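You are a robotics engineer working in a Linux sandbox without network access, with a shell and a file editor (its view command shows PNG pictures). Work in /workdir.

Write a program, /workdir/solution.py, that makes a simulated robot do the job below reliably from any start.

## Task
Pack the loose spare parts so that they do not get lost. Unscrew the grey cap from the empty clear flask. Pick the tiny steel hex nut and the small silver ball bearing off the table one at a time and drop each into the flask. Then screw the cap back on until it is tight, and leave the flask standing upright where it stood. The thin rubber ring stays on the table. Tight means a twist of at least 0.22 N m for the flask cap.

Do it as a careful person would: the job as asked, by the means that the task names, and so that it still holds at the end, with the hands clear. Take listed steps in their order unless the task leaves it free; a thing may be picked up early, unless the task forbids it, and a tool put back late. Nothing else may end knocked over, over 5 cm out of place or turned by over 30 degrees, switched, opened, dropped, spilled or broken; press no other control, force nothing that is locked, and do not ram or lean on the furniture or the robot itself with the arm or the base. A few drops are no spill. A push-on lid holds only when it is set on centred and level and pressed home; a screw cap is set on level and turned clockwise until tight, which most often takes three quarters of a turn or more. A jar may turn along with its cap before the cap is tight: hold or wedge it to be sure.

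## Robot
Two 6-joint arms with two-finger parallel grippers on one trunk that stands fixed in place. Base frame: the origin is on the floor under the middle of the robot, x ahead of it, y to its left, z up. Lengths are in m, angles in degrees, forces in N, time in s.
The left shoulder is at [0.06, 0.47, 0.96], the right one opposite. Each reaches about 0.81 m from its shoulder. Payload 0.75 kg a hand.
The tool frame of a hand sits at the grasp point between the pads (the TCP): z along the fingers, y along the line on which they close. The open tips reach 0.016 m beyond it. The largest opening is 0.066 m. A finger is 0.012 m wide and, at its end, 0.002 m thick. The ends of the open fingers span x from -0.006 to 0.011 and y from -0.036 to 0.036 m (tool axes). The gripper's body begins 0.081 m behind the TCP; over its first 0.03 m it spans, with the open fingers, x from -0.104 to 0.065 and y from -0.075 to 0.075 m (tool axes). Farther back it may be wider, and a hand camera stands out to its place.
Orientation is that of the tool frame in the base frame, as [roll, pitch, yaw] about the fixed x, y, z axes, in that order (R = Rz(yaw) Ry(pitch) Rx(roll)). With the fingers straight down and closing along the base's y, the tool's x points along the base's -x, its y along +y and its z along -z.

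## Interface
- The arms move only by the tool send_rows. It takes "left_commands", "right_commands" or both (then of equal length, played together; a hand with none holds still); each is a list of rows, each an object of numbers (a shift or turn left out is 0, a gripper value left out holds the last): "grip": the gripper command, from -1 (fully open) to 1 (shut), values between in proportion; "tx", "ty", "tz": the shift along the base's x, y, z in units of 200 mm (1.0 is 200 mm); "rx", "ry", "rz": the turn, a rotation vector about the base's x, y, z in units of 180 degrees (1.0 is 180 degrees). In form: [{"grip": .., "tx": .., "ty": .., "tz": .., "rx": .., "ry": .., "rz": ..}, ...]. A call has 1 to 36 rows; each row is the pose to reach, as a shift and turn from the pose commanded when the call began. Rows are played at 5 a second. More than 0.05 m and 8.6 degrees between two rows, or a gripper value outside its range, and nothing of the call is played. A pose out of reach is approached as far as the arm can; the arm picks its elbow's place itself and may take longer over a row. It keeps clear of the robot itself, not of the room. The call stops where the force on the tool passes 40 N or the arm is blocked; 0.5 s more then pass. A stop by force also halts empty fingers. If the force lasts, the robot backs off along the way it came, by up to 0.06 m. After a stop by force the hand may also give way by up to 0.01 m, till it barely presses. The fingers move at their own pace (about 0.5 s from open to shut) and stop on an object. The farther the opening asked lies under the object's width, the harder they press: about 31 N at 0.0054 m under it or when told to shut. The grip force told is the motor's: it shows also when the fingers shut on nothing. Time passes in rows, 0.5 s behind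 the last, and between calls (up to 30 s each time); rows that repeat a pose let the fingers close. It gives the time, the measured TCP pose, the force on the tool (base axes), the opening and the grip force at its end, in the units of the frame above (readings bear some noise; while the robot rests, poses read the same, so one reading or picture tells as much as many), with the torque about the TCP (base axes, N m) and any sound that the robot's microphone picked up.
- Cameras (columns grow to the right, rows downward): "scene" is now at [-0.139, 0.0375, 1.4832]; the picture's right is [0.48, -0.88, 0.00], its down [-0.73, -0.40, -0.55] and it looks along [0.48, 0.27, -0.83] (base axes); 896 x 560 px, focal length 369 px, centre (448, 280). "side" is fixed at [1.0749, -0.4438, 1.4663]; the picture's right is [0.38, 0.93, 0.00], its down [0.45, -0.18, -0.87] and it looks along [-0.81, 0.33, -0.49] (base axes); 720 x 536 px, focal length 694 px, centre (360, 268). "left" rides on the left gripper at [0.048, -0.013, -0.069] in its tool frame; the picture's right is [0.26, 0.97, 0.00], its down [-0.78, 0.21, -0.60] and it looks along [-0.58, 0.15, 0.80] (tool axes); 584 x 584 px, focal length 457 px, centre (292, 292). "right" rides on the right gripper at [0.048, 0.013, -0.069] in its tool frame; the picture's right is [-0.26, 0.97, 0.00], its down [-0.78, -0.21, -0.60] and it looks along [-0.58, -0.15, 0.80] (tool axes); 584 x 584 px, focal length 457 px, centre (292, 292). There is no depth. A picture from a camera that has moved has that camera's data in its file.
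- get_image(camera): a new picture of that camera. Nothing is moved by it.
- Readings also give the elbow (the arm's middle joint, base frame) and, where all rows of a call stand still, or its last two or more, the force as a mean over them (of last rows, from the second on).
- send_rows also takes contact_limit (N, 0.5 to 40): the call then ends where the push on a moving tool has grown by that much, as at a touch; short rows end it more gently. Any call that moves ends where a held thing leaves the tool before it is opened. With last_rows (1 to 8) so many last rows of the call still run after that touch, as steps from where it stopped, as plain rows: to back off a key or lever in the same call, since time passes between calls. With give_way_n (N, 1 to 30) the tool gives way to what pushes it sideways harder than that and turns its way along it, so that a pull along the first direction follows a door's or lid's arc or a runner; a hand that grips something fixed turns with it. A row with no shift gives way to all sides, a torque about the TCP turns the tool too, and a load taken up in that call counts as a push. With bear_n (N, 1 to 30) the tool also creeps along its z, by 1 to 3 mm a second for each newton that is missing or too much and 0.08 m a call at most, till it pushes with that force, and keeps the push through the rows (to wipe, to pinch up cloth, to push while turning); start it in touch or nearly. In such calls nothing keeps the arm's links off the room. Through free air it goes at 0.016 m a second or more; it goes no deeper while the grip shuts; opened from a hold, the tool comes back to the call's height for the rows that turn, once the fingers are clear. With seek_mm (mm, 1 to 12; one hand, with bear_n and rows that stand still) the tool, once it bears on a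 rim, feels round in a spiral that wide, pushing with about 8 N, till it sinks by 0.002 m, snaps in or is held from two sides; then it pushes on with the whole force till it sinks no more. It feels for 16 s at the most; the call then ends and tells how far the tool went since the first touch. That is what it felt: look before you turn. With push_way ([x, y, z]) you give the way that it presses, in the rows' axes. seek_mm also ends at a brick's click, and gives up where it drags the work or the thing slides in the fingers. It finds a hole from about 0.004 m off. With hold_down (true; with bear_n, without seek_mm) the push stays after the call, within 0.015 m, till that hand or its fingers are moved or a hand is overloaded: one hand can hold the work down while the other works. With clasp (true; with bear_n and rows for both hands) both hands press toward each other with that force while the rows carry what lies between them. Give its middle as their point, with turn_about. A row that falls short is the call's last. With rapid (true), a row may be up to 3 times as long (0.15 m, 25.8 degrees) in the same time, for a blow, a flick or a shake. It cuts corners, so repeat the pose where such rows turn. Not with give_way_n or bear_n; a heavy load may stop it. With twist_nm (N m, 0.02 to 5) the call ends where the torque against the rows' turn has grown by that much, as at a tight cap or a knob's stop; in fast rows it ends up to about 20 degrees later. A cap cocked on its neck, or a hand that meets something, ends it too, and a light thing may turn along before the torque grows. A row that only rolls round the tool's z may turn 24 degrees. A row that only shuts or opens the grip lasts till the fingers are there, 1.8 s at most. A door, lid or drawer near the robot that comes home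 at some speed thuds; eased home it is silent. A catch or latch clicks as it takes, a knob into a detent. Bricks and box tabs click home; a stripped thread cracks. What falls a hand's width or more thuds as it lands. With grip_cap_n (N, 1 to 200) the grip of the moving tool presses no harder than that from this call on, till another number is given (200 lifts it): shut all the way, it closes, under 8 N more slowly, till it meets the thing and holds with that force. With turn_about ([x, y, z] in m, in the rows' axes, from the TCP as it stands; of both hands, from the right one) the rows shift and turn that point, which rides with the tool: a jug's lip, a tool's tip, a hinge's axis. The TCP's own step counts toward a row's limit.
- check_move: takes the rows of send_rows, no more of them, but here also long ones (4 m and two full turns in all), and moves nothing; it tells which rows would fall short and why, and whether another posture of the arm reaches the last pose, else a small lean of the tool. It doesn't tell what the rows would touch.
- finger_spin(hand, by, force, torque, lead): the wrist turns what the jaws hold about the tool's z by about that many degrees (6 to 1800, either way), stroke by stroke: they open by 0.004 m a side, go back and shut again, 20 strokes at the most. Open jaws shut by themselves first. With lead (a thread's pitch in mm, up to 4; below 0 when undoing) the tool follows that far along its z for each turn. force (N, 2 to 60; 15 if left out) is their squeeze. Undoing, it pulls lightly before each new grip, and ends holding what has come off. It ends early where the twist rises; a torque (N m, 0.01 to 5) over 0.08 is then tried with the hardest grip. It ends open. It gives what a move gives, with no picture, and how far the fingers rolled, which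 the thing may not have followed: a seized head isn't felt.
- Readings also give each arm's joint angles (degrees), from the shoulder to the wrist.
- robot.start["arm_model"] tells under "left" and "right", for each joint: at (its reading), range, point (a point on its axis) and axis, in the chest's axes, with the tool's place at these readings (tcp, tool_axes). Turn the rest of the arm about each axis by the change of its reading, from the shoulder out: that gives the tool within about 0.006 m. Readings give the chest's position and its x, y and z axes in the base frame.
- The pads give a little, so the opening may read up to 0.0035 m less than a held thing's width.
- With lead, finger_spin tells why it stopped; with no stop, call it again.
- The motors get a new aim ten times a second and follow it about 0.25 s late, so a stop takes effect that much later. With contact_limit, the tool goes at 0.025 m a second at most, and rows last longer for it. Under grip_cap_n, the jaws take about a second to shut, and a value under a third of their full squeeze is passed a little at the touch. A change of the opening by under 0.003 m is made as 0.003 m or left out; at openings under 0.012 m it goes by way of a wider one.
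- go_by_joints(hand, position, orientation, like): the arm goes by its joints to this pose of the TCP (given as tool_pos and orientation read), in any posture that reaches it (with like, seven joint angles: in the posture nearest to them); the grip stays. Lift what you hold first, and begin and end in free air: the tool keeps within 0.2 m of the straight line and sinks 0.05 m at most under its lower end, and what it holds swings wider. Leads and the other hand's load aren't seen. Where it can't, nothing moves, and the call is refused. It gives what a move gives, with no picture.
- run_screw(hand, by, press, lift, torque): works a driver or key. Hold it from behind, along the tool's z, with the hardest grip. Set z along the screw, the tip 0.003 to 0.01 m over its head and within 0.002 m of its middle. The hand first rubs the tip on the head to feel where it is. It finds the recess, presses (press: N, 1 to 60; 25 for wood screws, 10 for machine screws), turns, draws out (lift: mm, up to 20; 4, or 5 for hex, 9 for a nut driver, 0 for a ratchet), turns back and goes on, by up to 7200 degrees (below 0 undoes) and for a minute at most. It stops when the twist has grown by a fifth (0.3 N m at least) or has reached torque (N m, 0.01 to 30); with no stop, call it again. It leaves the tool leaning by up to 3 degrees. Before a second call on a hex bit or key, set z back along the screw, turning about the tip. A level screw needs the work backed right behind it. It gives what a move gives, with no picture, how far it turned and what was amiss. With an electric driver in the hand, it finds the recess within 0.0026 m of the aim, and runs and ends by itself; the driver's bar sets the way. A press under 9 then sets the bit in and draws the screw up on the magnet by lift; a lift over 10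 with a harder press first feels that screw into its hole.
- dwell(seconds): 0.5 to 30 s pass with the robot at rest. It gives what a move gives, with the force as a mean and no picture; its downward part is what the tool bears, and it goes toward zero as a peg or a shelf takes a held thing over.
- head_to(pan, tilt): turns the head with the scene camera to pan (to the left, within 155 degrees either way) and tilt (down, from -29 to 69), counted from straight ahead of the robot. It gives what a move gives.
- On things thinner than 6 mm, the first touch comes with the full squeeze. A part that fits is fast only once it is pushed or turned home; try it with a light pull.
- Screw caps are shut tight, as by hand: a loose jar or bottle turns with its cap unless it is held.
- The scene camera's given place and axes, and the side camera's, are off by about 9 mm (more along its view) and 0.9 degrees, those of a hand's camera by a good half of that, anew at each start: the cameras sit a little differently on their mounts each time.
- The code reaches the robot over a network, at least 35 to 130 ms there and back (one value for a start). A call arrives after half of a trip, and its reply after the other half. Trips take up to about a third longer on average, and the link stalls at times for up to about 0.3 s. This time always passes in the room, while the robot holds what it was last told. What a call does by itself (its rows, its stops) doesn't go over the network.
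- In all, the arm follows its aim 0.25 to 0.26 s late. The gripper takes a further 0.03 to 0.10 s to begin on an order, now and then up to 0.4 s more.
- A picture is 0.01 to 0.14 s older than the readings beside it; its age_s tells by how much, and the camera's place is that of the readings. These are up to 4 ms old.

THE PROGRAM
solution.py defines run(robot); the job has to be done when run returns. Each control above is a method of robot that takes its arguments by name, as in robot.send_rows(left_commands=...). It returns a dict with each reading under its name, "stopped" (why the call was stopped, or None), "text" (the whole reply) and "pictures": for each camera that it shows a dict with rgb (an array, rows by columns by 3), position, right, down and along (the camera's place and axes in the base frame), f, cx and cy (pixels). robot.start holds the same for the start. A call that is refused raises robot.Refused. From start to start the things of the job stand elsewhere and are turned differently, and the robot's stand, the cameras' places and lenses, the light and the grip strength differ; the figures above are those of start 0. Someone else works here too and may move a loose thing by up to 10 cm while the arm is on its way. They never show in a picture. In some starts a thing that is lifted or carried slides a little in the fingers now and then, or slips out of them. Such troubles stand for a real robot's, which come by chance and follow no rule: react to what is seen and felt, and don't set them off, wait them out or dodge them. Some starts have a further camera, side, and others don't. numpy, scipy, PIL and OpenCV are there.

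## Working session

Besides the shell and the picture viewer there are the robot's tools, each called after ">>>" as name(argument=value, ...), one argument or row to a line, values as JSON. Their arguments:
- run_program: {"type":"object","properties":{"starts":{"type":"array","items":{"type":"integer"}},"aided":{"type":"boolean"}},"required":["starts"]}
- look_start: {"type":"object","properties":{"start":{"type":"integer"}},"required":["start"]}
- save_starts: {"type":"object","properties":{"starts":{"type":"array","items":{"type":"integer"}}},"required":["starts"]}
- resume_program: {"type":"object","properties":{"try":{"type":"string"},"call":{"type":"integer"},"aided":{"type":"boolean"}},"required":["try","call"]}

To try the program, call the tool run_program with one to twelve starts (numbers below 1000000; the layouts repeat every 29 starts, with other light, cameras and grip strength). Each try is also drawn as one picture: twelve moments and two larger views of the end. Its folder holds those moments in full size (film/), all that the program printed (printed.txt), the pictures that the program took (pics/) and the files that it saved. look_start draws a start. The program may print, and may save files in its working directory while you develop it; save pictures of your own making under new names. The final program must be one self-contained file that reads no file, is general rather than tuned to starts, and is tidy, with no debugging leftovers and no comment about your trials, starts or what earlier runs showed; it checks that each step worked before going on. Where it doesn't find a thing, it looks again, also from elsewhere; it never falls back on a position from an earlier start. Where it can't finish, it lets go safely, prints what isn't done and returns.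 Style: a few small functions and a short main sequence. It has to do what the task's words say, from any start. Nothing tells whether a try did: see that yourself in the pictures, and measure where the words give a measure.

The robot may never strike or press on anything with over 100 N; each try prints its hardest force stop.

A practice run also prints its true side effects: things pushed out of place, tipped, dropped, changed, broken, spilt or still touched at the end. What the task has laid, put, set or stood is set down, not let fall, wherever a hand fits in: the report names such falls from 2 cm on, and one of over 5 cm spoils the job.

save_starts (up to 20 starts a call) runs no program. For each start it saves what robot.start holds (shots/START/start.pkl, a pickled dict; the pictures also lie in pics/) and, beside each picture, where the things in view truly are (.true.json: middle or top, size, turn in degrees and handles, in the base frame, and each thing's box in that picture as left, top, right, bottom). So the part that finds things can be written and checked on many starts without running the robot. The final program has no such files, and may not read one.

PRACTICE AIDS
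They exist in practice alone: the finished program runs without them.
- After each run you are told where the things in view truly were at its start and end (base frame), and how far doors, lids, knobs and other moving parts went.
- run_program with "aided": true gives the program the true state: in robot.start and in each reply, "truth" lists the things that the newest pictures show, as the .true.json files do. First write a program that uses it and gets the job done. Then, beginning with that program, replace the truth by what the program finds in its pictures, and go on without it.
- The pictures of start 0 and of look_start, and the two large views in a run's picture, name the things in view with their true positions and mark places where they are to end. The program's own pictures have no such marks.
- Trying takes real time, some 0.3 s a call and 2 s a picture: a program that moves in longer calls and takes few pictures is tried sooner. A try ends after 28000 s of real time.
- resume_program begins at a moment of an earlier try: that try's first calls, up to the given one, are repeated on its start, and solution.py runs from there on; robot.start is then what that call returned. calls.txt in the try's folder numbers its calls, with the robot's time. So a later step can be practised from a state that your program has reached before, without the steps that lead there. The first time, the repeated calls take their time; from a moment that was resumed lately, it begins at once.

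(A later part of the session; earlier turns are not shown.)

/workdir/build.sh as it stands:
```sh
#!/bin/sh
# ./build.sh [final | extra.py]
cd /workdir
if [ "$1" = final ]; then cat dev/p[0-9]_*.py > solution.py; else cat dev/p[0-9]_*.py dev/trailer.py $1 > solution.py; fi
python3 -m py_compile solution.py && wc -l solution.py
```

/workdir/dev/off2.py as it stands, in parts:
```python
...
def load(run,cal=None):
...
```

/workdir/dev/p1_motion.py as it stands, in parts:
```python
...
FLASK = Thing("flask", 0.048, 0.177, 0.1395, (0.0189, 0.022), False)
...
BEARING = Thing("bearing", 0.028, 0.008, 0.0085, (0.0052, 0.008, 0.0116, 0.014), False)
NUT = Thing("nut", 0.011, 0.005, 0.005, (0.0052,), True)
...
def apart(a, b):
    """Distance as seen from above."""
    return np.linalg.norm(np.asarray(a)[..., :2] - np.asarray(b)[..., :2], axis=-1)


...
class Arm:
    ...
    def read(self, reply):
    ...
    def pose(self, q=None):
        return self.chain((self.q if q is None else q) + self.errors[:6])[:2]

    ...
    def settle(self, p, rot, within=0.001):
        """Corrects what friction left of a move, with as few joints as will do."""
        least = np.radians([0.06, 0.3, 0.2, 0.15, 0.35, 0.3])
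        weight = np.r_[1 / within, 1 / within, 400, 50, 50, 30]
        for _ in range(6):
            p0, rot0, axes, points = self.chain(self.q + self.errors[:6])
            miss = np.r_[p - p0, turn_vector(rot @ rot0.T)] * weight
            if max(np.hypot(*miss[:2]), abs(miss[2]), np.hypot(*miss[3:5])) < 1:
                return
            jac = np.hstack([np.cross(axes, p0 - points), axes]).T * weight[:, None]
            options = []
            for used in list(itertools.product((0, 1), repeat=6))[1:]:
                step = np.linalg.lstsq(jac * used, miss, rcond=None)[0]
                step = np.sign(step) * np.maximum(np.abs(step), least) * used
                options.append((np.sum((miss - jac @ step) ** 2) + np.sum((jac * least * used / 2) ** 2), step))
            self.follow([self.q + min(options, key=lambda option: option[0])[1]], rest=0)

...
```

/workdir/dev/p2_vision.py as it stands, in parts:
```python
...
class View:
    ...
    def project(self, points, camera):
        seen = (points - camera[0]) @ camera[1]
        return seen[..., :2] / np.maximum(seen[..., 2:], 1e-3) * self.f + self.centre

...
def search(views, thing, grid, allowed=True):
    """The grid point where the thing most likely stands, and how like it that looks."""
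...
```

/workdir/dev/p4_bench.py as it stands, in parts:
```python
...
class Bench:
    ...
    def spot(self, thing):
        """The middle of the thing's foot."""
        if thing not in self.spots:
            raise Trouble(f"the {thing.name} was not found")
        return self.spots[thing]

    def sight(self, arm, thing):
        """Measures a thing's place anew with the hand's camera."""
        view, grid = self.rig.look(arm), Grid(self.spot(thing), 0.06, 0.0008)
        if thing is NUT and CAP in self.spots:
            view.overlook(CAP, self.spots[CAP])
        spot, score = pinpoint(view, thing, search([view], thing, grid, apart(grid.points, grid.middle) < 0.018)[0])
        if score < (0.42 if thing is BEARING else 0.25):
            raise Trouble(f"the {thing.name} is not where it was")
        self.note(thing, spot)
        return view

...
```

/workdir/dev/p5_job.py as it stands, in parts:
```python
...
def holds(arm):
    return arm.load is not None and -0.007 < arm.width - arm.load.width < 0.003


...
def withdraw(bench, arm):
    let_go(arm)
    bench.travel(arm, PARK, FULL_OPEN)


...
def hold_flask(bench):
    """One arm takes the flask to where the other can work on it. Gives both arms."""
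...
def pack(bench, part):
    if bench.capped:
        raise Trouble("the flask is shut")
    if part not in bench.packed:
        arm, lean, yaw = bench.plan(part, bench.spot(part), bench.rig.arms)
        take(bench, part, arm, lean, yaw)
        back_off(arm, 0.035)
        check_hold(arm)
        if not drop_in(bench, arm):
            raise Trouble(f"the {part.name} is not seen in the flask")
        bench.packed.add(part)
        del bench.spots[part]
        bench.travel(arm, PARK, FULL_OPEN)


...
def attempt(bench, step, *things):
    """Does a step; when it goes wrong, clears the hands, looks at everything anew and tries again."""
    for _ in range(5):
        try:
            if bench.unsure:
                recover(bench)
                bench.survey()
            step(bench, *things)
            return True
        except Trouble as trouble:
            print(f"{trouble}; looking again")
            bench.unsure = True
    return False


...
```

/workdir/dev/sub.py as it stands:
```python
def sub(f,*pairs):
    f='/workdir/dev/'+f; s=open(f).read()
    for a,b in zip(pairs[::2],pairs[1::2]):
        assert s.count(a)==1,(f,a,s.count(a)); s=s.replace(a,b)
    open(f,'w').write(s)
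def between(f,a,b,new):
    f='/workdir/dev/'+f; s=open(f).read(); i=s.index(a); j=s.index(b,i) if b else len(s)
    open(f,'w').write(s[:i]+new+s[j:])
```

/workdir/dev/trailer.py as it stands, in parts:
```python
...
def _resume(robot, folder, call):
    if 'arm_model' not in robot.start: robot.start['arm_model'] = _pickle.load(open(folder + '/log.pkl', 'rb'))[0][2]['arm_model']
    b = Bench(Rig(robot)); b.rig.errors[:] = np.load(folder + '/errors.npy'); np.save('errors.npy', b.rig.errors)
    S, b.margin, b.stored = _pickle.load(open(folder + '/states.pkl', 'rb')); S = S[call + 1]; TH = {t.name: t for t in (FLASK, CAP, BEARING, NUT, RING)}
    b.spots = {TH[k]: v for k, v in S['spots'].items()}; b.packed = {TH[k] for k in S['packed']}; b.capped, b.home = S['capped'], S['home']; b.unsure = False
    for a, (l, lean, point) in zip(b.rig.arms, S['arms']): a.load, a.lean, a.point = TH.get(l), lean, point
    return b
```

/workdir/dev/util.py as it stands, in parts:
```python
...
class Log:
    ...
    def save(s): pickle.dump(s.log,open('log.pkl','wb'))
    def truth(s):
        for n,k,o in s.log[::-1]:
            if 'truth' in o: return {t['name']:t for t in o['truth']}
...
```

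```bash
cd /workdir; cat runs/025_start58/printed.txt; grep -v "  line\|  settle" runs/025_start58/log.txt | sed -n 30,140p
```

```text
the left arm was stopped in row 12 (left hand): the held thing left the tool; the commanded pose is now the measured one; looking again
the nut is not where it was; looking again
the nut is not where it was; looking again
the nut is not where it was; looking again
the nut is not where it was; looking again
Not done: pack the nut
69   set_down -2.6
69 ==withdraw left
70   grip 0.066 l [0.504  0.3657 0.8205] w 0.0661 F [-6.2  1.1 -1.4] tw 0.04 q7 -2
72 ==withdraw right
73   grip 0.066 r [0.3594 0.1123 0.8879] w 0.0659 F [-0.5  0.9  3. ] tw 0.09 q7 -0
75 ==pack nut
75 plan nut left [30.  0.]
77   pin l nut [0.5855 0.0592 0.7989] 0.61 off [-6.5 -1.8 -1.1] tilt 0
77   askew -30
77 plan nut left [ 30. -30.]
79   pin l nut [0.5836 0.0623 0.8001] 0.53 off [-8.4  1.3  0.1] tilt 0
83   grip 0.014 l [0.586  0.0617 0.8165] w 0.0140 F [-11.4   6.5   3. ] tw 0.05 q7 -47
84   grip 0.008 l [0.5862 0.0621 0.8166] w 0.0095 F [-22.2  13.4   2. ] tw -0.01 q7 -47
85   grip 0.000 l [0.5863 0.0612 0.8165] w 0.0092 F [-4.3  3.7  3.2] tw -0.05 q7 -47
86 plan nut left [0. 0.]
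87   STOP stopped in row 12 (left hand): the held thing left the tool; the commanded pose is now the measured one
87    heard: thud
87 !! TROUBLE the left arm was stopped in row 12 (left hand): the held thing left the tool; the commanded pose is now the measured one
87 ==recover
87 ==withdraw left
88   grip 0.030 l [0.4282 0.078  1.0415] w 0.0301 F [-8.6  8.8 -7. ] tw -0.02 q7 -17
89 ==withdraw right
90   grip 0.066 r [ 0.2636 -0.4693  1.141 ] w 0.0659 F [-1.6  0.  -1.4] tw -0.00 q7 -1
127 search cap [0.766  0.0564 0.941 ] 0.23 off [ 260.  -310.6  141. ] tilt 0
127 search flask [0.358  0.1116 0.8   ] 0.61 off [-6.  -0.4  0. ] tilt 0
127 search cap [0.5008 0.366  0.8   ] 0.77 off [-5.2 -1.   0. ] tilt 0
127 search bearing [0.3952 0.2472 0.8   ] 0.67 off [-3.8  0.2  0. ] tilt 0
127 search ring [ 0.5728 -0.0828  0.8   ] 0.52 off [-7.2 -1.8  0. ] tilt 0
127 search nut [0.4552 0.0804 0.8   ] 0.28 off [-5.8 -0.6  0. ] tilt 90
127 ==pack nut
127 plan nut right [40. 30.]
129   pin r nut [0.4559 0.0784 0.802 ] 0.22 off [-5.1 -2.6  2. ] tilt 90
129 !! TROUBLE the nut is not where it was
129 ==recover
129 ==withdraw left
130   grip 0.066 l [0.2726 0.4767 1.1336] w 0.0661 F [ 2.9 -0.1  1.5] tw 0.00 q7 0
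131 ==withdraw right
132   grip 0.030 r [0.4474 0.0025 0.9062] w 0.0299 F [-7.2 -6.6  2.1] tw 0.01 q7 -64
170 search cap [0.3316 0.1452 0.941 ] 0.23 off [-174.4 -221.8  141. ] tilt 0
170 search flask [0.3568 0.1116 0.8   ] 0.57 off [-7.2 -0.4  0. ] tilt 0
170 search cap [0.5008 0.3648 0.8   ] 0.78 off [-5.2 -2.2  0. ] tilt 0
170 search bearing [0.394 0.246 0.8  ] 0.64 off [-5. -1.  0.] tilt 0
170 search ring [ 0.5704 -0.0828  0.8   ] 0.49 off [-9.6 -1.8  0. ] tilt 0
170 search nut [0.4552 0.0804 0.8   ] 0.34 off [-5.8 -0.6  0. ] tilt 90
170 ==pack nut
170 plan nut right [40. 30.]
172   pin r nut [0.4557 0.0791 0.8017] 0.22 off [-5.3 -1.9  1.7] tilt 90
172 !! TROUBLE the nut is not where it was
172 ==recover
172 ==withdraw left
173   grip 0.066 l [0.2737 0.4764 1.1386] w 0.0661 F [2.4 0.3 0.9] tw 0.03 q7 0
174 ==withdraw right
175   grip 0.030 r [0.4477 0.002  0.9054] w 0.0299 F [-4.8 -5.1  2.4] tw 0.01 q7 -65
213 search cap [0.3232 0.1044 0.941 ] 0.26 off [-182.8 -262.6  141. ] tilt 0
213 search flask [0.3544 0.108  0.8   ] 0.49 off [-9.6 -4.   0. ] tilt 0
213 search cap [0.5008 0.366  0.8   ] 0.78 off [-5.2 -1.   0. ] tilt 0
213 search bearing [0.394  0.2472 0.8   ] 0.64 off [-5.   0.2  0. ] tilt 0
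213 search ring [ 0.5716 -0.0828  0.8   ] 0.51 off [-8.4 -1.8  0. ] tilt 0
213 search nut [0.454  0.0804 0.8   ] 0.23 off [-7.  -0.6  0. ] tilt 90
213 ==pack nut
213 plan nut right [40. 30.]
215   pin r nut [0.4557 0.0785 0.8021] 0.22 off [-5.3 -2.5  2.1] tilt 90
215 !! TROUBLE the nut is not where it was
215 ==recover
215 ==withdraw left
216   grip 0.066 l [0.273  0.4782 1.1345] w 0.0661 F [ 3.  -0.2  1. ] tw -0.03 q7 0
217 ==withdraw right
218   grip 0.030 r [0.4458 0.0046 0.9096] w 0.0299 F [-9.2 -7.9  1.5] tw 0.02 q7 -64
256 search cap [0.766  0.0564 0.941 ] 0.23 off [ 260.  -310.6  141. ] tilt 0
256 search flask [0.358  0.1116 0.8   ] 0.61 off [-6.  -0.4  0. ] tilt 0
256 search cap [0.502 0.366 0.8  ] 0.78 off [-4. -1.  0.] tilt 0
256 search bearing [0.3952 0.2472 0.8   ] 0.68 off [-3.8  0.2  0. ] tilt 0
256 search ring [ 0.5716 -0.0828  0.8   ] 0.53 off [-8.4 -1.8  0. ] tilt 0
256 search nut [0.4552 0.0804 0.8   ] 0.33 off [-5.8 -0.6  0. ] tilt 90
256 ==pack nut
256 plan nut right [40. 30.]
258   pin r nut [0.4564 0.0786 0.8019] 0.23 off [-4.6 -2.4  1.9] tilt 90
258 !! TROUBLE the nut is not where it was
258 ==recover
258 ==withdraw left
259   grip 0.066 l [0.2739 0.4757 1.1367] w 0.0661 F [ 4.5 -0.1  1.2] tw 0.05 q7 0
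260 ==withdraw right
261   grip 0.030 r [0.4474 0.0018 0.9097] w 0.0299 F [-0.2 -1.1  5.2] tw -0.05 q7 -65
299 search cap [0.3256 0.1032 0.941 ] 0.22 off [-180.4 -263.8  141. ] tilt 0
299 search flask [0.3568 0.1116 0.8   ] 0.57 off [-7.2 -0.4  0. ] tilt 0
299 search cap [0.5008 0.3648 0.8   ] 0.78 off [-5.2 -2.2  0. ] tilt 0
299 search bearing [0.394 0.246 0.8  ] 0.64 off [-5. -1.  0.] tilt 0
299 search ring [ 0.5704 -0.0828  0.8   ] 0.48 off [-9.6 -1.8  0. ] tilt 0
299 search nut [0.4552 0.0804 0.8   ] 0.35 off [-5.8 -0.6  0. ] tilt 90
299 ==pack bearing
299 plan bearing left [0. 0.]
301   pin l bearing [0.3949 0.2464 0.7986] 0.70 off [-4.1 -0.6 -1.4] tilt 0
303   pin l bearing [0.395  0.2458 0.7979] 0.64 off [-4.  -1.2 -2.1] tilt 0
305   grip 0.031 l [0.3996 0.2422 0.8145] w 0.0319 F [-4.4  2.3  7.9] tw 0.00 q7 -3
306   grip 0.025 l [0.3996 0.2422 0.8145] w 0.0270 F [-2.2 -0.4  7.9] tw -0.01 q7 -2
307   grip 0.000 l [0.3998 0.2424 0.8145] w 0.0265 F [-2.1 -0.4  7.5] tw 0.01 q7 -3
308 plan bearing left [0. 0.]
310   pin l flask [0.3601 0.1115 0.7961] 0.81 off [-3.9 -0.5 -3.9] tilt 0
313   pin l flask [0.3603 0.1114 0.7957] 0.67 off [-3.7 -0.6 -4.3] tilt 0
316    heard: thud
316   grip 0.048 l [0.3641 0.1072 0.9937] w 0.0475 F [ 14.6 -15.9   3.5] tw 0.02 q7 -2
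318   change 0.897
319 ==close_flask
319 station right [0.33 0.14 0.8 ]
321   pin r flask [0.3592 0.1129 0.7962] 0.55 off [-4.8  0.9 -3.8] tilt 0
323   pin r flask [0.3599 0.1131 0.7966] 0.55 off [-4.1  1.1 -3.4] tilt 0
328   grip 0.051 r [0.3612 0.1131 0.8872] w 0.0508 F [ -4.9 -11.    5.7] tw -0.04 q7 -1
329   grip 0.045 r [0.3609 0.1135 0.8872] w 0.0450 F [-3.3 -9.7  4.2] tw -0.12 q7 -2
330   grip 0.000 r [0.3609 0.1137 0.8872] w 0.0441 F [-4.  -9.6  4.7] tw -0.04 q7 -2
330 ==carry right 
333   set_down 0.2
```

```bash
cd /workdir; cat dev/off2.py dev/t25.py dev/t26.py dev/t17.py dev/pics.py dev/x1.py dev/x2.py; du -sh runs; df -h /workdir | tail -1
```

```text
import sys,pickle,types,glob,time; sys.path.insert(0,'/workdir'); from m import montage
exec(''.join(open(f).read() for f in sorted(glob.glob('/workdir/dev/p[0-9]_*.py'))))
np.set_printoptions(precision=4,suppress=True,linewidth=200)
NAMES={'flask':'water flask','cap':'flask cap','bearing':'small ball bearing','nut':'steel nut','ring':'o-ring'}
def load(run,cal=None):
    L=pickle.load(open(run+'/log.pkl','rb')); rig=Rig(types.SimpleNamespace(start=L[0][2])); A={a.side:a for a in rig.arms}
    try: rig.errors[:]=np.load((cal or run)+'/errors.npy')
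    except FileNotFoundError: pass
    V=[]
    for i,(n,k,o) in enumerate(L):
        if 'left_tool_pos' in o:
            for a in rig.arms: a.read(o)
        for c,p in o.get('pictures',{}).items():
            if p['rgb'].ndim<3: p['rgb']=cv2.imdecode(p['rgb'],1)
            v=View(p,A[c].errors if c in SIDES else rig.errors[24:],A.get(c)); v.cam=c; v.call=i; v.truth={t['name']:t for t in o.get('truth',[])}; V.append(v)
    return rig,V,L
exec(open('dev/off2.py').read())
for run in sys.argv[1:]:
    rig,V,L=load('runs/'+run); S,margin,stored=pickle.load(open('runs/'+run+'/states.pkl','rb'))
    b=Bench(rig); b.margin=margin
    heads=[i for i,(n,k,o) in enumerate(L) if n=='head_to']
    for h in heads:
      views=[v for v in V if h<v.call<=h+36]
      T={}; [T.update(v.truth) for v in views]; spots=S[min(k for k in S if k>h+36)]['spots']
      for hide in (CAP,),(CAP,FLASK):
        for v in views:
            v.things=[]
            for t in hide: v.overlook(t,spots[t.name])
        grid=Grid([0.55,0,TABLE],0.42,0.0012); allowed=b.grid.sample(cv2.dilate(margin,disc(9)),grid.points)>0
        out=[]
        for n in 'small ball bearing','o-ring':
            if n in T: allowed=allowed&(apart(grid.points,np.array(T[n]['centre']))>0.02)
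        for k in range(2):
            spot,score=search(views,NUT,grid,allowed); allowed=allowed&(apart(grid.points,spot)>0.015)
            near=min(T,key=lambda n:apart(spot,np.array(T[n]['centre'])))
            out.append('%.3f %s %.0f'%(score,near[-7:],1e3*apart(spot,np.array(T[near]['centre']))))
        print(run,h,len(hide),out,flush=True)
import pickle,sys,numpy as np
run,a,b=sys.argv[1],int(sys.argv[2]),int(sys.argv[3]); names=sys.argv[4:]
L=pickle.load(open('runs/'+run+'/log.pkl','rb')); txt=open('runs/'+run+'/log.txt').read().split('\n')
for i in range(a,b+1):
    for l in txt:
        if l.split(' ')[0]==str(i): print(l[:130])
    T=[(t['centre'],t['tilt']) for t in L[i][2].get('truth',[]) if any(n in t['name'] for n in names)]
    if T and L[i][0]=='send_rows': print('     truth',T)
from off2 import *
import json
rig,V,L=load('runs/010_start4'); rig.errors[:]=0
for a in rig.arms: a.q=PARK
for s in range(29):
    T={}
    for f in glob.glob(f'shots/{s}/pics/*.true.json'): T.update({t['name']:t for t in json.load(open(f))['things']})
    b=Bench(rig); P=b.grid.points
    bins=[t for k,t in T.items() if 'bin' in k]
    F=np.array(T['water flask']['centre'])
    bx,by=(bins[0]['centre'][:2] if bins else (.8,.25)); front=bx-.55
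    bare=np.uint8((P[...,0]>front)&(P[...,0]<front+.7)&(abs(P[...,1]-(by-.2))<.44)&~((P[...,0]>bx-.12)&(P[...,1]>by-.09)))
    b.margin,b.stored=(cv2.distanceTransform(m,cv2.DIST_L2,5)*.005 for m in(bare,bare|(P[...,0]<front+.2)))
    for th in FLASK,BEARING,NUT,RING:
        if NAMES[th.name] in T: b.note(th,np.r_[T[NAMES[th.name]]['centre'][:2],.8])
    h,place=b.station(); w=rig.other(h); out=[s,F[:2],h.side[0],'d %.2f'%apart(F,h.shoulder),place[:2],'carry %.2f dh %.2f dw %.2f'%(apart(F,place),apart(place,h.shoulder),apart(place,w.shoulder))]
    b.note(FLASK,place); b.capped=False; q=h.q; h.q=h.posture(place+UP*.087,np.zeros(3),SIDEWAYS,0); w.q=w.posture(place+UP*.2,np.zeros(3),0,0); c=b.cap_place(w); b.note(CAP,c)
    try:
        r=b.plan(CAP,c,[w],[0]); out+=['cap',c[:2],np.degrees(r[2]).round()]; h.q=w.q=PARK
        for th in NUT,BEARING:
            if th not in b.spots: continue
            a,l,y=b.plan(th,b.spots[th],rig.arms); _,l2,y2=b.plan(th,place+UP*.194,[a],LEANS[:-1],backs=[.06],ignored=[FLASK]); el=[a.posture(p,GRASPS[th].point+UP*k,*z) for p,k,z in((b.spots[th],0,(l,y)),(place+UP*.19,0,(l2,y2)),(place+UP*.14,.11,(l2,y2)))]
            out+=[th.name[0],a.side[0],np.degrees([l,y,l2,y2]).round(),[None if q is None else int(np.degrees(q[2])) for q in el],'%.3f'%b.clearance(a,a.posture(b.spots[th],GRASPS[th].point,l,y),[th])]
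    except Trouble as e: out.append(e)
    h.q=w.q=PARK; print(*out,flush=True)
# python3 dev/pics.py out cols scale run:call,call ...
exec(open('/workdir/dev/off2.py').read())
from PIL import Image
import os
fs=[]
for a in sys.argv[4:]:
    r,cs=a.split(':'); L=pickle.load(open(f'/workdir/runs/{r}/log.pkl','rb'))
    for c in map(int,cs.split(',')):
        for p in L[c][2].get('pictures',{}).values():
            f=f'/workdir/v/{r[:3]}s{r.split("start")[1]}c{c}.png'; Image.fromarray(cv2.imdecode(p['rgb'],1)).save(f); fs.append(f)
montage(fs,sys.argv[1],int(sys.argv[2]),float(sys.argv[3]))
_KEEP=0
def _MAIN(robot):
    b=_resume(robot,'/workdir/runs/022_start27',41); arm=b.rig.arms[0]
    d=lambda q:np.degrees(q).round(1)
    def last(): return [l[:150] for l in _LOG[-1][2]['text'].split('\n') if 'reach' in l or 'time' in l]
    goal=np.radians([60.8,23.5,131.6,2.3,-55.9,1.3])
    b.travel(arm,goal); print('retry',d(arm.q),last())
    b.travel(arm,PARK); print('park',d(arm.q),last())
    A=np.radians([35,-12,115,0,20,0]); 
    arm.follow([A],rest=2)
    bad=0
    for k in range(14):
        e=np.radians([35+(k%2==0)*12,-12,115,(k*7)%5-2,(-20-k*.6) if k%2==0 else 20+k*.6,0])
        arm.follow([e],rest=1); print(k,d(arm.q-e),last()[1:])
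    for k in range(4):
        e=np.radians([35+(k%2==0)*12,-12,115,1,(-20) if k%2==0 else 20,0]); p,rot=arm.chain(arm.aim(e))[:2]
        b.rig.call('go_by_joints',hand='left',position=p.tolist(),orientation=Rotation.from_matrix(rot).as_euler('xyz',degrees=True).tolist(),like=np.insert(np.degrees(e),2,0).tolist())
        print('gbj',d(arm.q-e),last())
# rehearsal of a lost load: the fingers are opened in the middle of a travel
import zlib as _z
def _MAIN(robot):
    seed=_z.crc32(robot.start['pictures']['scene']['rgb'].tobytes()); rng=np.random.default_rng(seed)
    which=int(rng.integers(2)); part=rng.uniform(0,1); count=[0]; send=robot.r.send_rows; armed=[False]
    old=Bench.travel
    def travel(b,arm,*a,**k):
        if arm.load is _DROP:
            armed[0]=count[0]==which*(_DROP is CAP); count[0]+=1
        return old(b,arm,*a,**k)
    Bench.travel=travel
    oldcall=Rig.call
    def call(rig,name,**k):
        if armed[0] and name=='send_rows':
            armed[0]=False; key=next(x for x in k if x.endswith('commands')); rows=k[key]; n=int(part*len(rows)); rows[n]['grip']=1-2*(_DROP.width+.008)/FULL_OPEN
            k[key]=rows[:n+3]; _p('!! TROUBLE injected',which,n,len(rows)); oldcall(rig,name,**k); oldcall(rig,'dwell',seconds=2); rig.robot.get_image(camera='scene')
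            t=_T[_N[_DROP.name]]; _p('!! TROUBLE landed',t['centre'],t['tilt']); raise Trouble('injected')
        return oldcall(rig,name,**k)
    Rig.call=call
    _RUN(robot)
_DROP=CAP
4.0G	runs
/dev/vda        252G  5.7G   76G   8% /
```

```bash
cd /workdir; python3 - <<'E'
exec(open('dev/off2.py').read())
from PIL import Image
rig,V,L=load('runs/025_start58')
ims=[]
for v in V:
    if v.call in (77,79,129,172) and 'steel nut' in v.truth:
        t=v.truth['steel nut']; print(v.call,t)
        c=v.project(np.array(t['centre'])+[-.006,-.001,0],v.pose()).astype(int)
        ims.append(cv2.resize(v.rgb[max(c[1]-50,0):c[1]+50,max(c[0]-50,0):c[0]+50],(400,400),interpolation=cv2.INTER_CUBIC))
Image.fromarray(np.hstack(ims)).save('v/a.png')
E
```

```text
77 {'name': 'steel nut', 'centre': [0.592, 0.061, 0.802], 'size': [0.012, 0.01, 0.005], 'yaw': 111.0, 'tilt': 0, 'foot_top_z': [0.8, 0.805]}
79 {'name': 'steel nut', 'centre': [0.592, 0.061, 0.802], 'size': [0.012, 0.01, 0.005], 'yaw': 111.0, 'tilt': 0, 'foot_top_z': [0.8, 0.805]}
129 {'name': 'steel nut', 'centre': [0.461, 0.081, 0.805], 'size': [0.012, 0.01, 0.005], 'yaw': 57.0, 'tilt': 90, 'foot_top_z': [0.8, 0.81]}
172 {'name': 'steel nut', 'centre': [0.461, 0.081, 0.805], 'size': [0.012, 0.01, 0.005], 'yaw': 57.0, 'tilt': 90, 'foot_top_z': [0.8, 0.81]}
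```

View /workdir/v/a.png

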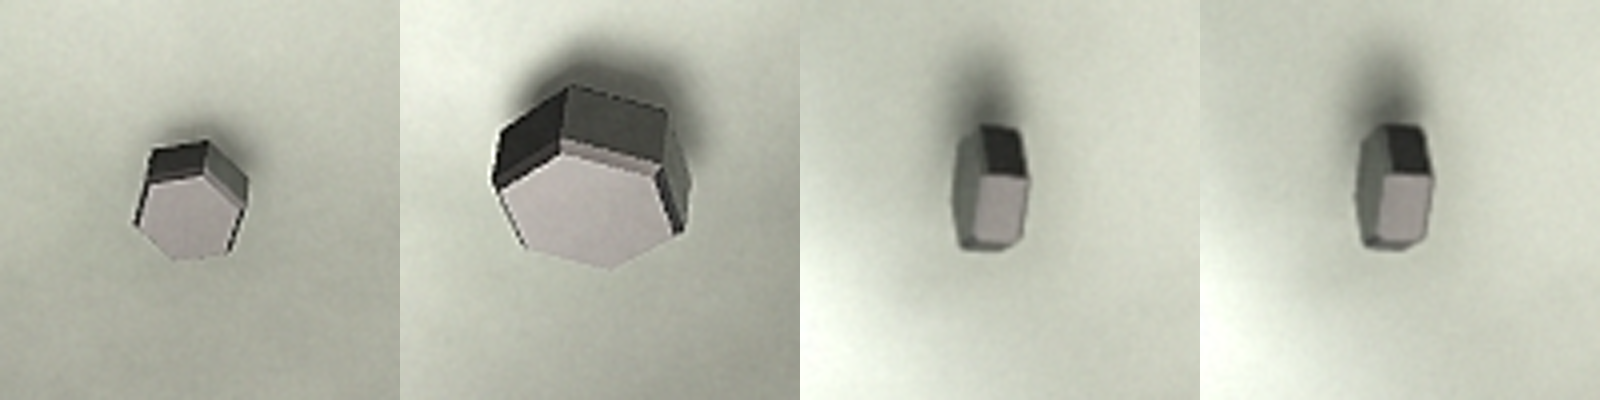

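```bash
cd /workdir; cat runs/025_start57/printed.txt; awk '$1>=72 && $1<=290' runs/025_start57/log.txt | grep -v "search \(cap\|bearing\|ring\)\|withdraw\|recover" | cut -c1-130
```

```text
the nut is not where it was; looking again
the nut is not in the left hand; looking again
the nut is not in the left hand; looking again
the nut is not in the left hand; looking again
The job is done.
72   line [ 0.8 -1.2  2.2] r [ 0.451  -0.2258  0.8254] w 0.0416 F [ 5.7  1.9 16.6] tw 0.13 q7 -34
72   set_down -0.8
73   grip 0.066 r [ 0.4492 -0.2262  0.819 ] w 0.0656 F [3.5 1.8 4.8] tw -0.02 q7 -34
74   line [-1.3  0.1 -3.2] r [ 0.4482 -0.2257  0.8557] w 0.0656 F [-2.  -1.4 -9.2] tw 0.01 q7 -34
76   grip 0.066 l [ 0.3496 -0.1045  0.8923] w 0.0659 F [-1.8  2.6  2.5] tw -0.03 q7 3
77   line [2.5 1.  2. ] l [ 0.3252 -0.0505  0.9027] w 0.0659 F [  8.3 -12.8 -10.8] tw 0.04 q7 3
78 ==pack nut
78 plan nut right [10.  0.]
80   pin r nut [ 0.5199 -0.0969  0.8003] 0.64 off [-1.1 -2.9  0.3] tilt 0
80   askew 8
80 plan nut right [10.  8.]
81   line [ 0.8 -0.8  0.8] r [ 0.5202 -0.0982  0.8405] w 0.0297 F [-19.  -15.1   1.4] tw 0.03 q7 -12
82   pin r nut [ 0.4599 -0.1598  0.7996] 0.00 off [ 34.9 -70.8  -0.4] tilt 0
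82 !! TROUBLE the nut is not where it was
83   grip 0.066 l [0.2741 0.4769 1.1416] w 0.0659 F [ 1.4 -0.9 -4.3] tw -0.00 q7 -0
85   grip 0.030 r [ 0.5214 -0.0978  0.8407] w 0.0297 F [-11.3  -9.6   1.5] tw 0.02 q7 -13
86   line [-0.9  0.3 -0.7] r [ 0.5156 -0.1027  0.8794] w 0.0297 F [-1.9 -0.8 -8.4] tw 0.06 q7 -13
123 search flask [ 0.3508 -0.102   0.8   ] 0.61 off [-3.2  0.   0. ] tilt 0
123 search nut [ 0.4228 -0.0924  0.8   ] 0.23 off [-2.2 -3.4  0. ] tilt 0
123 ==pack nut
123 plan nut left [ 50. -30.]
125   pin l nut [ 0.4208 -0.0933  0.7987] 0.45 off [-4.2 -4.3 -1.3] tilt 0
125   askew -11
125 !! TROUBLE no hand has room for the nut at [ 0.42 -0.09  0.8 ]
126   line [ 0.5 -0.4 -0.2] l [ 0.4202 -0.0704  0.8278] w 0.0300 F [-12.1  13.2   5.8] tw 0.05 q7 -83
127   pin l nut [ 0.4219 -0.0973  0.7981] 0.45 off [-3.1 -8.3 -1.9] tilt 0
128   settle [-1.   0.1 -0.9]
129   line [ 5.  -0.3  7.2] l [ 0.4268 -0.0935  0.8185] w 0.0300 F [-12.2  18.3   9.2] tw -0.01 q7 -78
130   grip 0.014 l [ 0.4267 -0.094   0.8186] w 0.0140 F [-9.1 13.1  8.8] tw 0.08 q7 -78
131   grip 0.008 l [ 0.4259 -0.0952  0.8186] w 0.0078 F [-6.6  8.8  7.7] tw 0.06 q7 -79
132   grip 0.000 l [ 0.4248 -0.0956  0.8188] w 0.0000 F [-12.5  13.3   8. ] tw -0.07 q7 -78
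132 !! TROUBLE the nut is not in the left hand
133   grip 0.030 l [ 0.4258 -0.096   0.8188] w 0.0300 F [-9.6 10.3  6.5] tw -0.07 q7 -78
134   line [-1.7 -1.2 -2.5] l [ 0.4225 -0.0663  0.8417] w 0.0300 F [ 14.7 -17.5  -8.4] tw 0.10 q7 -83
136   grip 0.066 r [ 0.2706 -0.4674  1.1374] w 0.0656 F [2.7 0.5 1.2] tw 0.03 q7 1
173 search flask [ 0.3496 -0.1056  0.8   ] 0.61 off [-4.4 -3.6  0. ] tilt 0
173 search nut [ 0.4276 -0.0912  0.8   ] 0.29 off [-2.4 -3.2  0. ] tilt 0
173 ==pack nut
173 plan nut left [ 50. -30.]
175   pin l nut [ 0.4256 -0.0922  0.7984] 0.48 off [-4.4 -4.2 -1.6] tilt 0
175   askew -11
175 !! TROUBLE no hand has room for the nut at [ 0.43 -0.09  0.8 ]
176   line [-0.4 -0.5 -1.8] l [ 0.4239 -0.0694  0.8259] w 0.0300 F [-11.4  13.1   5.4] tw 0.12 q7 -82
177   pin l nut [ 0.4263 -0.0964  0.7983] 0.45 off [-3.7 -8.4 -1.7] tilt 0
178   settle [ 0.4 -0.6  0.4]
179   line [ 5.4 -1.7  6.8] l [ 0.4315 -0.094   0.8183] w 0.0300 F [-13.8  16.4  10.4] tw -0.04 q7 -78
180   grip 0.014 l [ 0.4312 -0.0945  0.8183] w 0.0140 F [-5.3  8.3  7.5] tw 0.06 q7 -78
181   grip 0.008 l [ 0.4302 -0.095   0.8186] w 0.0081 F [-0.5  3.1  6.3] tw 0.11 q7 -78
182   grip 0.000 l [ 0.4296 -0.0956  0.8187] w 0.0000 F [-10.2  11.7   7.7] tw 0.05 q7 -78
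182 !! TROUBLE the nut is not in the left hand
183   STOP stopped in row 1 (left hand): the force on the tool passed its limit at 40 N (the readings are from after the stop); th
183 !! TROUBLE the left arm was stopped in row 1 (left hand): the force on the tool passed its limit at 40 N (the readings are fro
184   grip 0.030 l [ 0.4283 -0.0961  0.8186] w 0.0302 F [-7.1  5.8  1.3] tw 0.03 q7 -78
185   line [-1.2  1.4 -5.2] l [ 0.4257 -0.0637  0.8388] w 0.0302 F [ 13.6 -14.6  -8.6] tw 0.05 q7 -84
187   grip 0.066 r [ 0.2692 -0.4677  1.1398] w 0.0656 F [-0.7  0.  -1.1] tw 0.01 q7 0
224 search flask [ 0.3496 -0.1044  0.8   ] 0.51 off [-4.4 -2.4  0. ] tilt 0
224 search nut [ 0.4288 -0.0912  0.8   ] 0.28 off [-2.2 -4.2  0. ] tilt 0
224 ==pack nut
224 plan nut left [ 50. -30.]
226   pin l nut [ 0.4268 -0.0906  0.799 ] 0.45 off [-4.2 -3.6 -1. ] tilt 0
226   askew -10
226 !! TROUBLE no hand has room for the nut at [ 0.43 -0.09  0.8 ]
227   line [ 1.  -0.6  2.1] l [ 0.4265 -0.068   0.8303] w 0.0300 F [-12.9  13.9   5.4] tw -0.07 q7 -84
228   pin l nut [ 0.4273 -0.0955  0.7984] 0.46 off [-3.7 -8.5 -1.6] tilt 0
229   settle [ 0.9 -0.7  1.3]
230   line [ 5.3 -1.7  7.1] l [ 0.4324 -0.0931  0.8187] w 0.0300 F [-12.6  17.    9. ] tw -0.07 q7 -77
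231   grip 0.014 l [ 0.4316 -0.0943  0.8185] w 0.0140 F [-11.4  14.3   8.2] tw -0.00 q7 -78
232   grip 0.008 l [ 0.4311 -0.0947  0.8184] w 0.0084 F [-2.7  7.2  8.3] tw 0.05 q7 -78
233   grip 0.000 l [ 0.4312 -0.095   0.8184] w 0.0000 F [-6.5  7.9  8.4] tw 0.10 q7 -78
233 !! TROUBLE the nut is not in the left hand
234   grip 0.030 l [ 0.434  -0.0936  0.8188] w 0.0297 F [-7.7 10.9  7.2] tw -0.08 q7 -77
235   line [-0.8 -0.8 -1.1] l [ 0.431  -0.0635  0.8431] w 0.0300 F [ 14.6 -15.8  -9.2] tw 0.05 q7 -82
237   grip 0.066 r [ 0.2666 -0.4705  1.1357] w 0.0656 F [3.4 0.1 1.6] tw -0.00 q7 0
274 search flask [ 0.3508 -0.1032  0.8   ] 0.60 off [-3.2 -1.2  0. ] tilt 0
274 search nut [ 0.4324 -0.0888  0.8   ] 0.19 off [-2.6 -2.8  0. ] tilt 0
274 ==pack nut
274 plan nut right [0. 0.]
276   pin r nut [ 0.4345 -0.0877  0.7997] 0.65 off [-0.5 -1.7 -0.3] tilt 0
276   askew -21
276 !! TROUBLE no hand has room for the nut at [ 0.43 -0.09  0.8 ]
277   line [ 2.6  2.1 -0.4] r [ 0.4409 -0.0817  0.8383] w 0.0297 F [3.  3.4 5.7] tw -0.03 q7 -4
278   pin r nut [ 0.4349 -0.0875  0.7984] 0.52 off [-0.1 -1.5 -1.6] tilt 0
280   settle [-0.1  0.6  2.2]
281   line [-0.8  0.3  3.1] r [ 0.438  -0.0832  0.8155] w 0.0294 F [ 8.5  9.2 14.8] tw 0.19 q7 -4
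282   grip 0.014 r [ 0.4382 -0.0824  0.8156] w 0.0146 F [ 7.8  7.7 13.7] tw 0.06 q7 -4
283   grip 0.008 r [ 0.4383 -0.0823  0.8157] w 0.0108 F [-1.2 -1.5 11.5] tw -0.05 q7 -4
284   grip 0.000 r [ 0.4386 -0.0822  0.8157] w 0.0103 F [ 6.7  7.3 12.7] tw 0.01 q7 -4
285   line [-1.7  0.3 -5. ] r [ 0.4369 -0.0818  0.8457] w 0.0103 F [ 0.3 -1.9 -8.9] tw -0.01 q7 -4
285 plan nut right [0. 0.]
287   pin r flask [ 0.3525 -0.1025  0.7966] 0.85 off [-1.5 -0.5 -3.4] tilt 0
288   line [ 0.2 -1.   3.7] r [ 0.3568 -0.0985  1.0371] w 0.0103 F [2.9 4.9 7.2] tw 0.02 q7 -4
290   pin r flask [ 0.3525 -0.1024  0.7961] 0.85 off [-1.5 -0.4 -3.9] tilt 0
```

```bash
cd /workdir; python3 - <<'E'
import glob,re
for f in sorted(glob.glob('runs/02[125]_*/log.txt')):
    L=open(f).read().split('\n')
    for i,l in enumerate(L):
        if '==pack nut' in l:
            seg=[]
            for m in L[i+1:i+22]:
                if '==' in m: break
                seg.append(m)
            plans=[m for m in seg if 'plan nut' in m]
            pins=[re.search(r'\] (\S+) off (\[.*\])',m) for m in seg if 'pin' in m and 'nut' in m]
            lines=[m for m in seg if '  line' in m]
            grips=[re.search(r'w (\S+)',m).group(1) for m in seg if 'grip' in m]
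            print(f[5:-8], plans[0].split('nut')[1] if plans else '', [p.group(1) for p in pins if p], pins[-1].group(2) if pins and pins[-1] else '', lines[1].split('line')[1].split(']')[0] if len(lines)>1 else '', grips[2:3], 'TROUBLE' if any('TROUBLE' in m for m in seg) else '')
E
```

```text
021_start11  right [10.  0.] ['0.65', '0.11'] [21.8 29.7  0.1]  [] TROUBLE
021_start11  right [0. 0.] ['0.63', '0.57'] [-0.3 -0.6  0.4]  [1.2 0.9 1.9 ['0.0092'] 
021_start12  right [20.  0.] ['0.64', '0.49'] [ 2.6 -0.9 -2.7]  [0.8 0.3 2.1 ['0.0092'] 
021_start14  right [20.  0.] ['0.69', '0.55'] [6.2 5.1 2.5]  [-1.7  1.4  5.1 ['0.0092'] 
021_start15  right [10.  0.] ['0.65', '0.52'] [-4.8  3.  -0.7]  [ 0.2 -0.4  4.3 ['0.0092'] 
021_start16  right [30. 60.] ['0.65', '0.57'] [-1.5  0.2  0.3]  [ 2.7 -2.9  4.1 ['0.0097'] TROUBLE
021_start17  right [0. 0.] ['0.65', '0.55'] [ 1.  -5.7 -1.4]  [0.5 0.5 4.1 ['0.0093'] 
021_start18  right [20.  0.] ['0.61', '0.00'] [ -6.7 -90.8  -0.7]  [] TROUBLE
021_start18  right [20.  0.] ['0.65', '0.55'] [ 3.1 -3.3 -0.8]  [0.9 0.4 4.2 ['0.0093'] 
021_start20  right [30.  0.] ['0.53', '0.54'] [12.   1.4  1.1]  [ 1.8 -0.   5.  ['0.0092'] 
021_start23  right [30.  0.] ['0.52', '0.00'] [ -9.  -32.2  -0.7]  [] TROUBLE
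021_start23  right [20.  0.] ['0.60', '0.56'] [ 1.3  7.5 -2.1]  [2.  1.6 3.4 ['0.0092'] 
021_start24  right [10. 30.] ['0.67', '0.08'] [ 59.7 -47.   -2. ]  [] TROUBLE
021_start24  right [ 0. 60.] ['0.66', '0.55'] [-3.1  1.7 -0.1]  [0.4 0.1 2.9 ['0.0091'] 
021_start25  right [30.  0.] ['0.51', '0.54'] [0.7 4.2 0.1]  [1.1 1.3 5.1 ['0.0093'] 
021_start8  right [20.  0.] ['0.59', '0.52'] [ 4.6  5.3 -3.3]  [1.4 2.3 4.5 ['0.0094'] 
022_start26  right [10.  0.] ['0.64', '0.49'] [4.3 1.1 0.3]  [-0.6  0.6  5.4 ['0.0092'] 
022_start27  right [0. 0.] ['0.63', '0.59'] [ 6.1  2.3 -2.8]  [0.3 0.5 2.4 ['0.0092'] 
022_start28  right [10.  0.] ['0.62', '0.46'] [-2.1 -1.1  0.1]  [-1.5 -1.9  2.2 ['0.0091'] 
022_start29  left [30.  0.] ['0.56', '0.00'] [-93.4  18.4  -2.9]  [] TROUBLE
022_start29  right [40.  0.] ['0.61', '0.55'] [-2.6 -0.9 -4.1]  [ 1.7 -0.1  6.1 ['0.0092'] 
022_start30  right [0. 0.] ['0.58', '0.54'] [ 1.4  5.5 -1.6]  [1.5 0.3 1.6 ['0.0093'] 
022_start32  right [  0. -30.] ['0.43', '0.47'] [-3.5 -1.2 -1. ]  [2.6 1.2 3.2 ['0.0092'] 
022_start33  right [0. 0.] ['0.53', '0.00'] [  8.5 -17.6  -2.7]  [] TROUBLE
022_start33  right [0. 0.] ['0.51', '0.58'] [-2.7  0.3 -1. ]  [0.7 1.1 1.9 ['0.0093'] 
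022_start35  right [10.  0.] ['0.64', '0.53'] [-1.  -5.9 -0.6]  [1.4 0.7 2.6 ['0.0092'] 
022_start38  right [10.  0.] ['0.64', '0.15'] [-41.5 -44.3  -0.6]  [] TROUBLE
022_start38  left [20.  0.] ['0.63', '0.52'] [-2.   1.8  1. ]  [-0.4 -1.2  3.7 ['0.0092'] 
022_start42  right [  0. -30.] ['0.56', '0.54'] [ 2.4  2.2 -1.9]  [0.7 0.4 2.  ['0.0094'] 
022_start50  right [20.  0.] ['0.68', '0.54'] [-5.6 -2.2  0.3]  [0.  0.8 2.9 ['0.0091'] 
022_start51  right [0. 0.] ['0.63', '0.61'] [-6.2 -2.5  0.1]  [ 0.8 -0.6  3.2 ['0.0092'] 
025_start52  right [30.  0.] ['0.56', '0.54'] [-0.8 10.  -3.3]  [1.4 0.6 3.9 ['0.0092'] 
025_start53  right [10. 30.] ['0.64', '0.09'] [-78.1  35.7  -1. ]  [] TROUBLE
025_start53  right [20.  0.] ['0.60', '0.59'] [-1.1  2.4 -0.6]  [ 2.2 -0.8  4.8 ['0.0092'] TROUBLE
025_start53  right [30.  0.] ['0.60', '0.61'] [-1.2  4.4 -1.1]  [ 3.  -2.8  5.7 ['0.0092'] 
025_start54  right [30.  0.] ['0.49', '0.50'] [ 1.3  3.3 -1. ]  [0.2 1.4 5.1 ['0.0091'] 
025_start55  right [10.  0.] ['0.63', '0.47'] [ 4.3  2.7 -0.1]  [ 2.3 -0.2  5.9 ['0.0095'] 
025_start56  right [0. 0.] ['0.67', '0.57'] [ 7.5  0.7 -2.4]  [-0.5 -0.6  3.  ['0.0094'] 
025_start57  right [10.  0.] ['0.64', '0.00'] [ 34.9 -70.8  -0.4]  [] TROUBLE
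025_start57  left [ 50. -30.] ['0.45', '0.45'] [-3.1 -8.3 -1.9]  [ 5.  -0.3  7.2 ['0.0000'] TROUBLE
025_start57  left [ 50. -30.] ['0.48', '0.45'] [-3.7 -8.4 -1.7]  [ 5.4 -1.7  6.8 ['0.0000'] TROUBLE
025_start57  left [ 50. -30.] ['0.45', '0.46'] [-3.7 -8.5 -1.6]  [ 5.3 -1.7  7.1 ['0.0000'] TROUBLE
025_start57  right [0. 0.] ['0.65', '0.52'] [-0.1 -1.5 -1.6]  [-0.8  0.3  3.1 ['0.0103'] TROUBLE
025_start58  left [30.  0.] ['0.61', '0.53'] [-8.4  1.3  0.1]  [ 3.  -0.3  3.9 ['0.0092'] TROUBLE
025_start58  right [40. 30.] ['0.22'] [-5.1 -2.6  2. ]  [] TROUBLE
025_start58  right [40. 30.] ['0.22'] [-5.3 -1.9  1.7]  [] TROUBLE
025_start58  right [40. 30.] ['0.22'] [-5.3 -2.5  2.1]  [] TROUBLE
025_start58  right [40. 30.] ['0.23'] [-4.6 -2.4  1.9]  [] TROUBLE
025_start59  right [0. 0.] ['0.61', '0.02'] [ 46.8 -57.4  -1.1]  [] TROUBLE
025_start59  right [0. 0.] ['0.62', '0.56'] [ 0.9  6.9 -2.1]  [0.9 0.2 3.3 ['0.0093'] 
025_start60  right [30.  0.] ['0.48', '0.47'] [ 0.9  7.8 -1.9]  [-0.1  3.3  2.  ['0.0094'] 
025_start61  right [  0. -30.] ['0.63', '0.55'] [-1.5 -2.9 -2.6]  [1.9 0.5 3.8 ['0.0094'] TROUBLE
025_start62  right [0. 0.] ['0.61', '0.00'] [ -28.8 -143.7   -1.8]  [] TROUBLE
025_start62  right [0. 0.] ['0.62', '0.56'] [-0.3 -0.3 -1.8]  [-0.7 -0.   2.4 ['0.0092'] 
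025_start63  right [30.  0.] ['0.59', '0.54'] [ 4.7  3.8 -1.3]  [0.6 2.2 4.  ['0.0093'] 
```

```bash
cd /workdir; python3 - <<'E'
exec(open('dev/sub.py').read())
sub('p5_job.py','-0.007 < arm.width','-0.008 < arm.width')
sub('p4_bench.py','if score < (0.42 if thing is BEARING else 0.25):','if score < {BEARING: 0.42, NUT: 0.1}.get(thing, 0.25):   # a nut may stand on its edge')
sub('p5_job.py','''    if part not in bench.packed:
        arm, lean''','''    if part not in bench.packed:
        if apart(bench.spot(part), bench.spot(FLASK)) < 0.11:
            withdraw(bench, hold_flask(bench)[0])   # makes room for the hand
        arm, lean''')
sub('p5_job.py','''    for _ in range(5):
        try:''','''    for _ in range(6):
        try:''')
E
cat > dev/x1.py <<'E'
def _MAIN(robot):
    b=_resume(robot,'/workdir/runs/025_start58',127)
    print(attempt(b,pack,NUT))
E
./build.sh dev/x1.py; sed -n 125,130p runs/025_start58/calls.txt | cut -c1-150
```

```text
1045 solution.py
125 237.7 s send_rows
126 237.7 s get_image
127 239.5 s send_rows
128 253.4 s send_rows
129 253.5 s get_image
130 255.2 s send_rows
```

>>> resume_program(
  try="025_start58",
  call=127,
  aided=true,
)

```text
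start 58: the program ran to its end; ended at 309 s after 38 calls; force stops 0; side effects: none; picture: runs/026_start58/film.png
truly, at the start (base frame, m): water flask middle [0.466, 0.112, 0.887], turned -174.0 degrees; small ball bearing middle [0.399, 0.247, 0.804], turned -53.0 degrees; steel nut middle [0.592, 0.061, 0.802], turned 111.0 degrees; flask cap middle [0.466, 0.112, 0.959], turned -174.0 degrees
truly, at the end (base frame, m): water flask middle [0.332, 0.119, 0.887], turned -162.0 degrees; small ball bearing middle [0.399, 0.247, 0.804], turned -53.0 degrees; steel nut middle [0.33, 0.129, 0.809], turned 8.0 degrees; flask cap middle [0.506, 0.367, 0.818], turned 31.0 degrees
True
```

```bash
cd /workdir; cut -c1-130 runs/026_start58/log.txt
```

```text
0 ==pack nut
0 station right [0.33 0.12 0.8 ]
2   pin r flask [0.3599 0.1138 0.7964] 0.51 off [-4.1  1.8 -3.6] tilt 0
3   line [-1.5 -1.7 -2.4] r [0.3337 0.064  0.8928] w 0.0659 F [ -6.7 -12.2   5.8] tw -0.01 q7 -1
4   pin r flask [0.3601 0.1135 0.7973] 0.54 off [-3.9  1.5 -2.7] tilt 0
5   settle [ 0.3  0.2 -0.3]
6   line [ 0.7 -0.7  1.6] r [0.361  0.1131 0.889 ] w 0.0659 F [ -8.5 -14.2   5.2] tw 0.03 q7 -1
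7   grip 0.051 r [0.3612 0.1137 0.889 ] w 0.0508 F [ -3.7 -10.    4.5] tw -0.05 q7 -1
8   grip 0.045 r [0.3612 0.114  0.889 ] w 0.0448 F [-3.3 -8.7  4.3] tw -0.05 q7 -1
9   grip 0.000 r [0.3613 0.1141 0.889 ] w 0.0434 F [-4.2 -8.8  4.3] tw -0.11 q7 -1
9 ==carry right 
10   line [-0.2 -0.3 -2.3] r [0.3611 0.1138 0.9027] w 0.0434 F [  7.8  15.8 -13.5] tw -0.03 q7 -1
11   line [-2.4  1.7 -0.5] r [0.3281 0.1227 0.9044] w 0.0434 F [  8.9  17.5 -11.3] tw -0.04 q7 -0
12   line [-1.5  0.5  3.1] r [0.329  0.1215 0.8891] w 0.0434 F [ -4.4 -13.3   7.7] tw -0.06 q7 -1
12   set_down 0.1
12 ==withdraw right
13   grip 0.066 r [0.329  0.1217 0.8886] w 0.0661 F [ -5.  -10.7   5.8] tw 0.07 q7 -1
14   line [-1.   0.3  1.6] r [0.3034 0.068  0.8989] w 0.0661 F [  6.5  13.8 -10.2] tw -0.00 q7 -1
15 plan nut left [10.  0.]
17   pin l nut [0.4557 0.0795 0.8003] 0.60 off [-5.3 -1.5  0.3] tilt 90
17   askew -22
17 plan nut left [ 10. -22.]
18   line [ 1.3  1.1 -1.3] l [0.4567 0.0812 0.8384] w 0.0301 F [-15.2  13.3   2. ] tw -0.05 q7 -27
19   pin l nut [0.4541 0.0809 0.8031] 0.50 off [-6.9 -0.1  3.1] tilt 90
21   settle [-1.2  0.4 -0.1]
22   line [ 1.5 -0.4  0.5] l [0.4571 0.0771 0.8183] w 0.0301 F [ 4.2 -2.7  3.8] tw 0.04 q7 -28
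23   grip 0.014 l [0.457  0.077  0.8179] w 0.0140 F [-2.5  3.3  3.4] tw 0.05 q7 -28
24   grip 0.008 l [0.4568 0.0769 0.8179] w 0.0113 F [-11.1  10.4   2.3] tw 0.06 q7 -28
25   grip 0.000 l [0.4567 0.077  0.8179] w 0.0110 F [-10.8  10.4   1.6] tw 0.05 q7 -28
26   line [-0.8  1.9 -2.9] l [0.4533 0.0845 0.8494] w 0.0110 F [ 16.4 -15.4  -5.3] tw -0.02 q7 -27
26 plan nut left [0. 0.]
28   pin l flask [0.3285 0.1186 0.7959] 0.82 off [-3.5 -0.4 -4.1] tilt 0
29   line [-1.6 -0.7  1.2] l [0.3312 0.1122 1.0303] w 0.0110 F [0.4 0.4 4.7] tw -0.02 q7 -2
31   pin l flask [0.3283 0.1184 0.7956] 0.81 off [-3.7 -0.6 -4.4] tilt 0
32   line [0.3 1.3 0.1] l [0.3329 0.1141 0.9974] w 0.0110 F [ 1.  -1.9  5.5] tw -0.04 q7 -3
34   settle [ 0.4  0.8 -0.4]
35    heard: thud
35   grip 0.030 l [0.3324 0.1132 0.9901] w 0.0301 F [-3.6  6.   0.6] tw -0.00 q7 -2
36   line [ 0.4 -0.   1.4] l [0.3326 0.1132 1.0315] w 0.0301 F [ 0.7 -1.4 -8.5] tw 0.01 q7 -2
37   change 0.610
38 end; sim time 309.0 cpu 4
```

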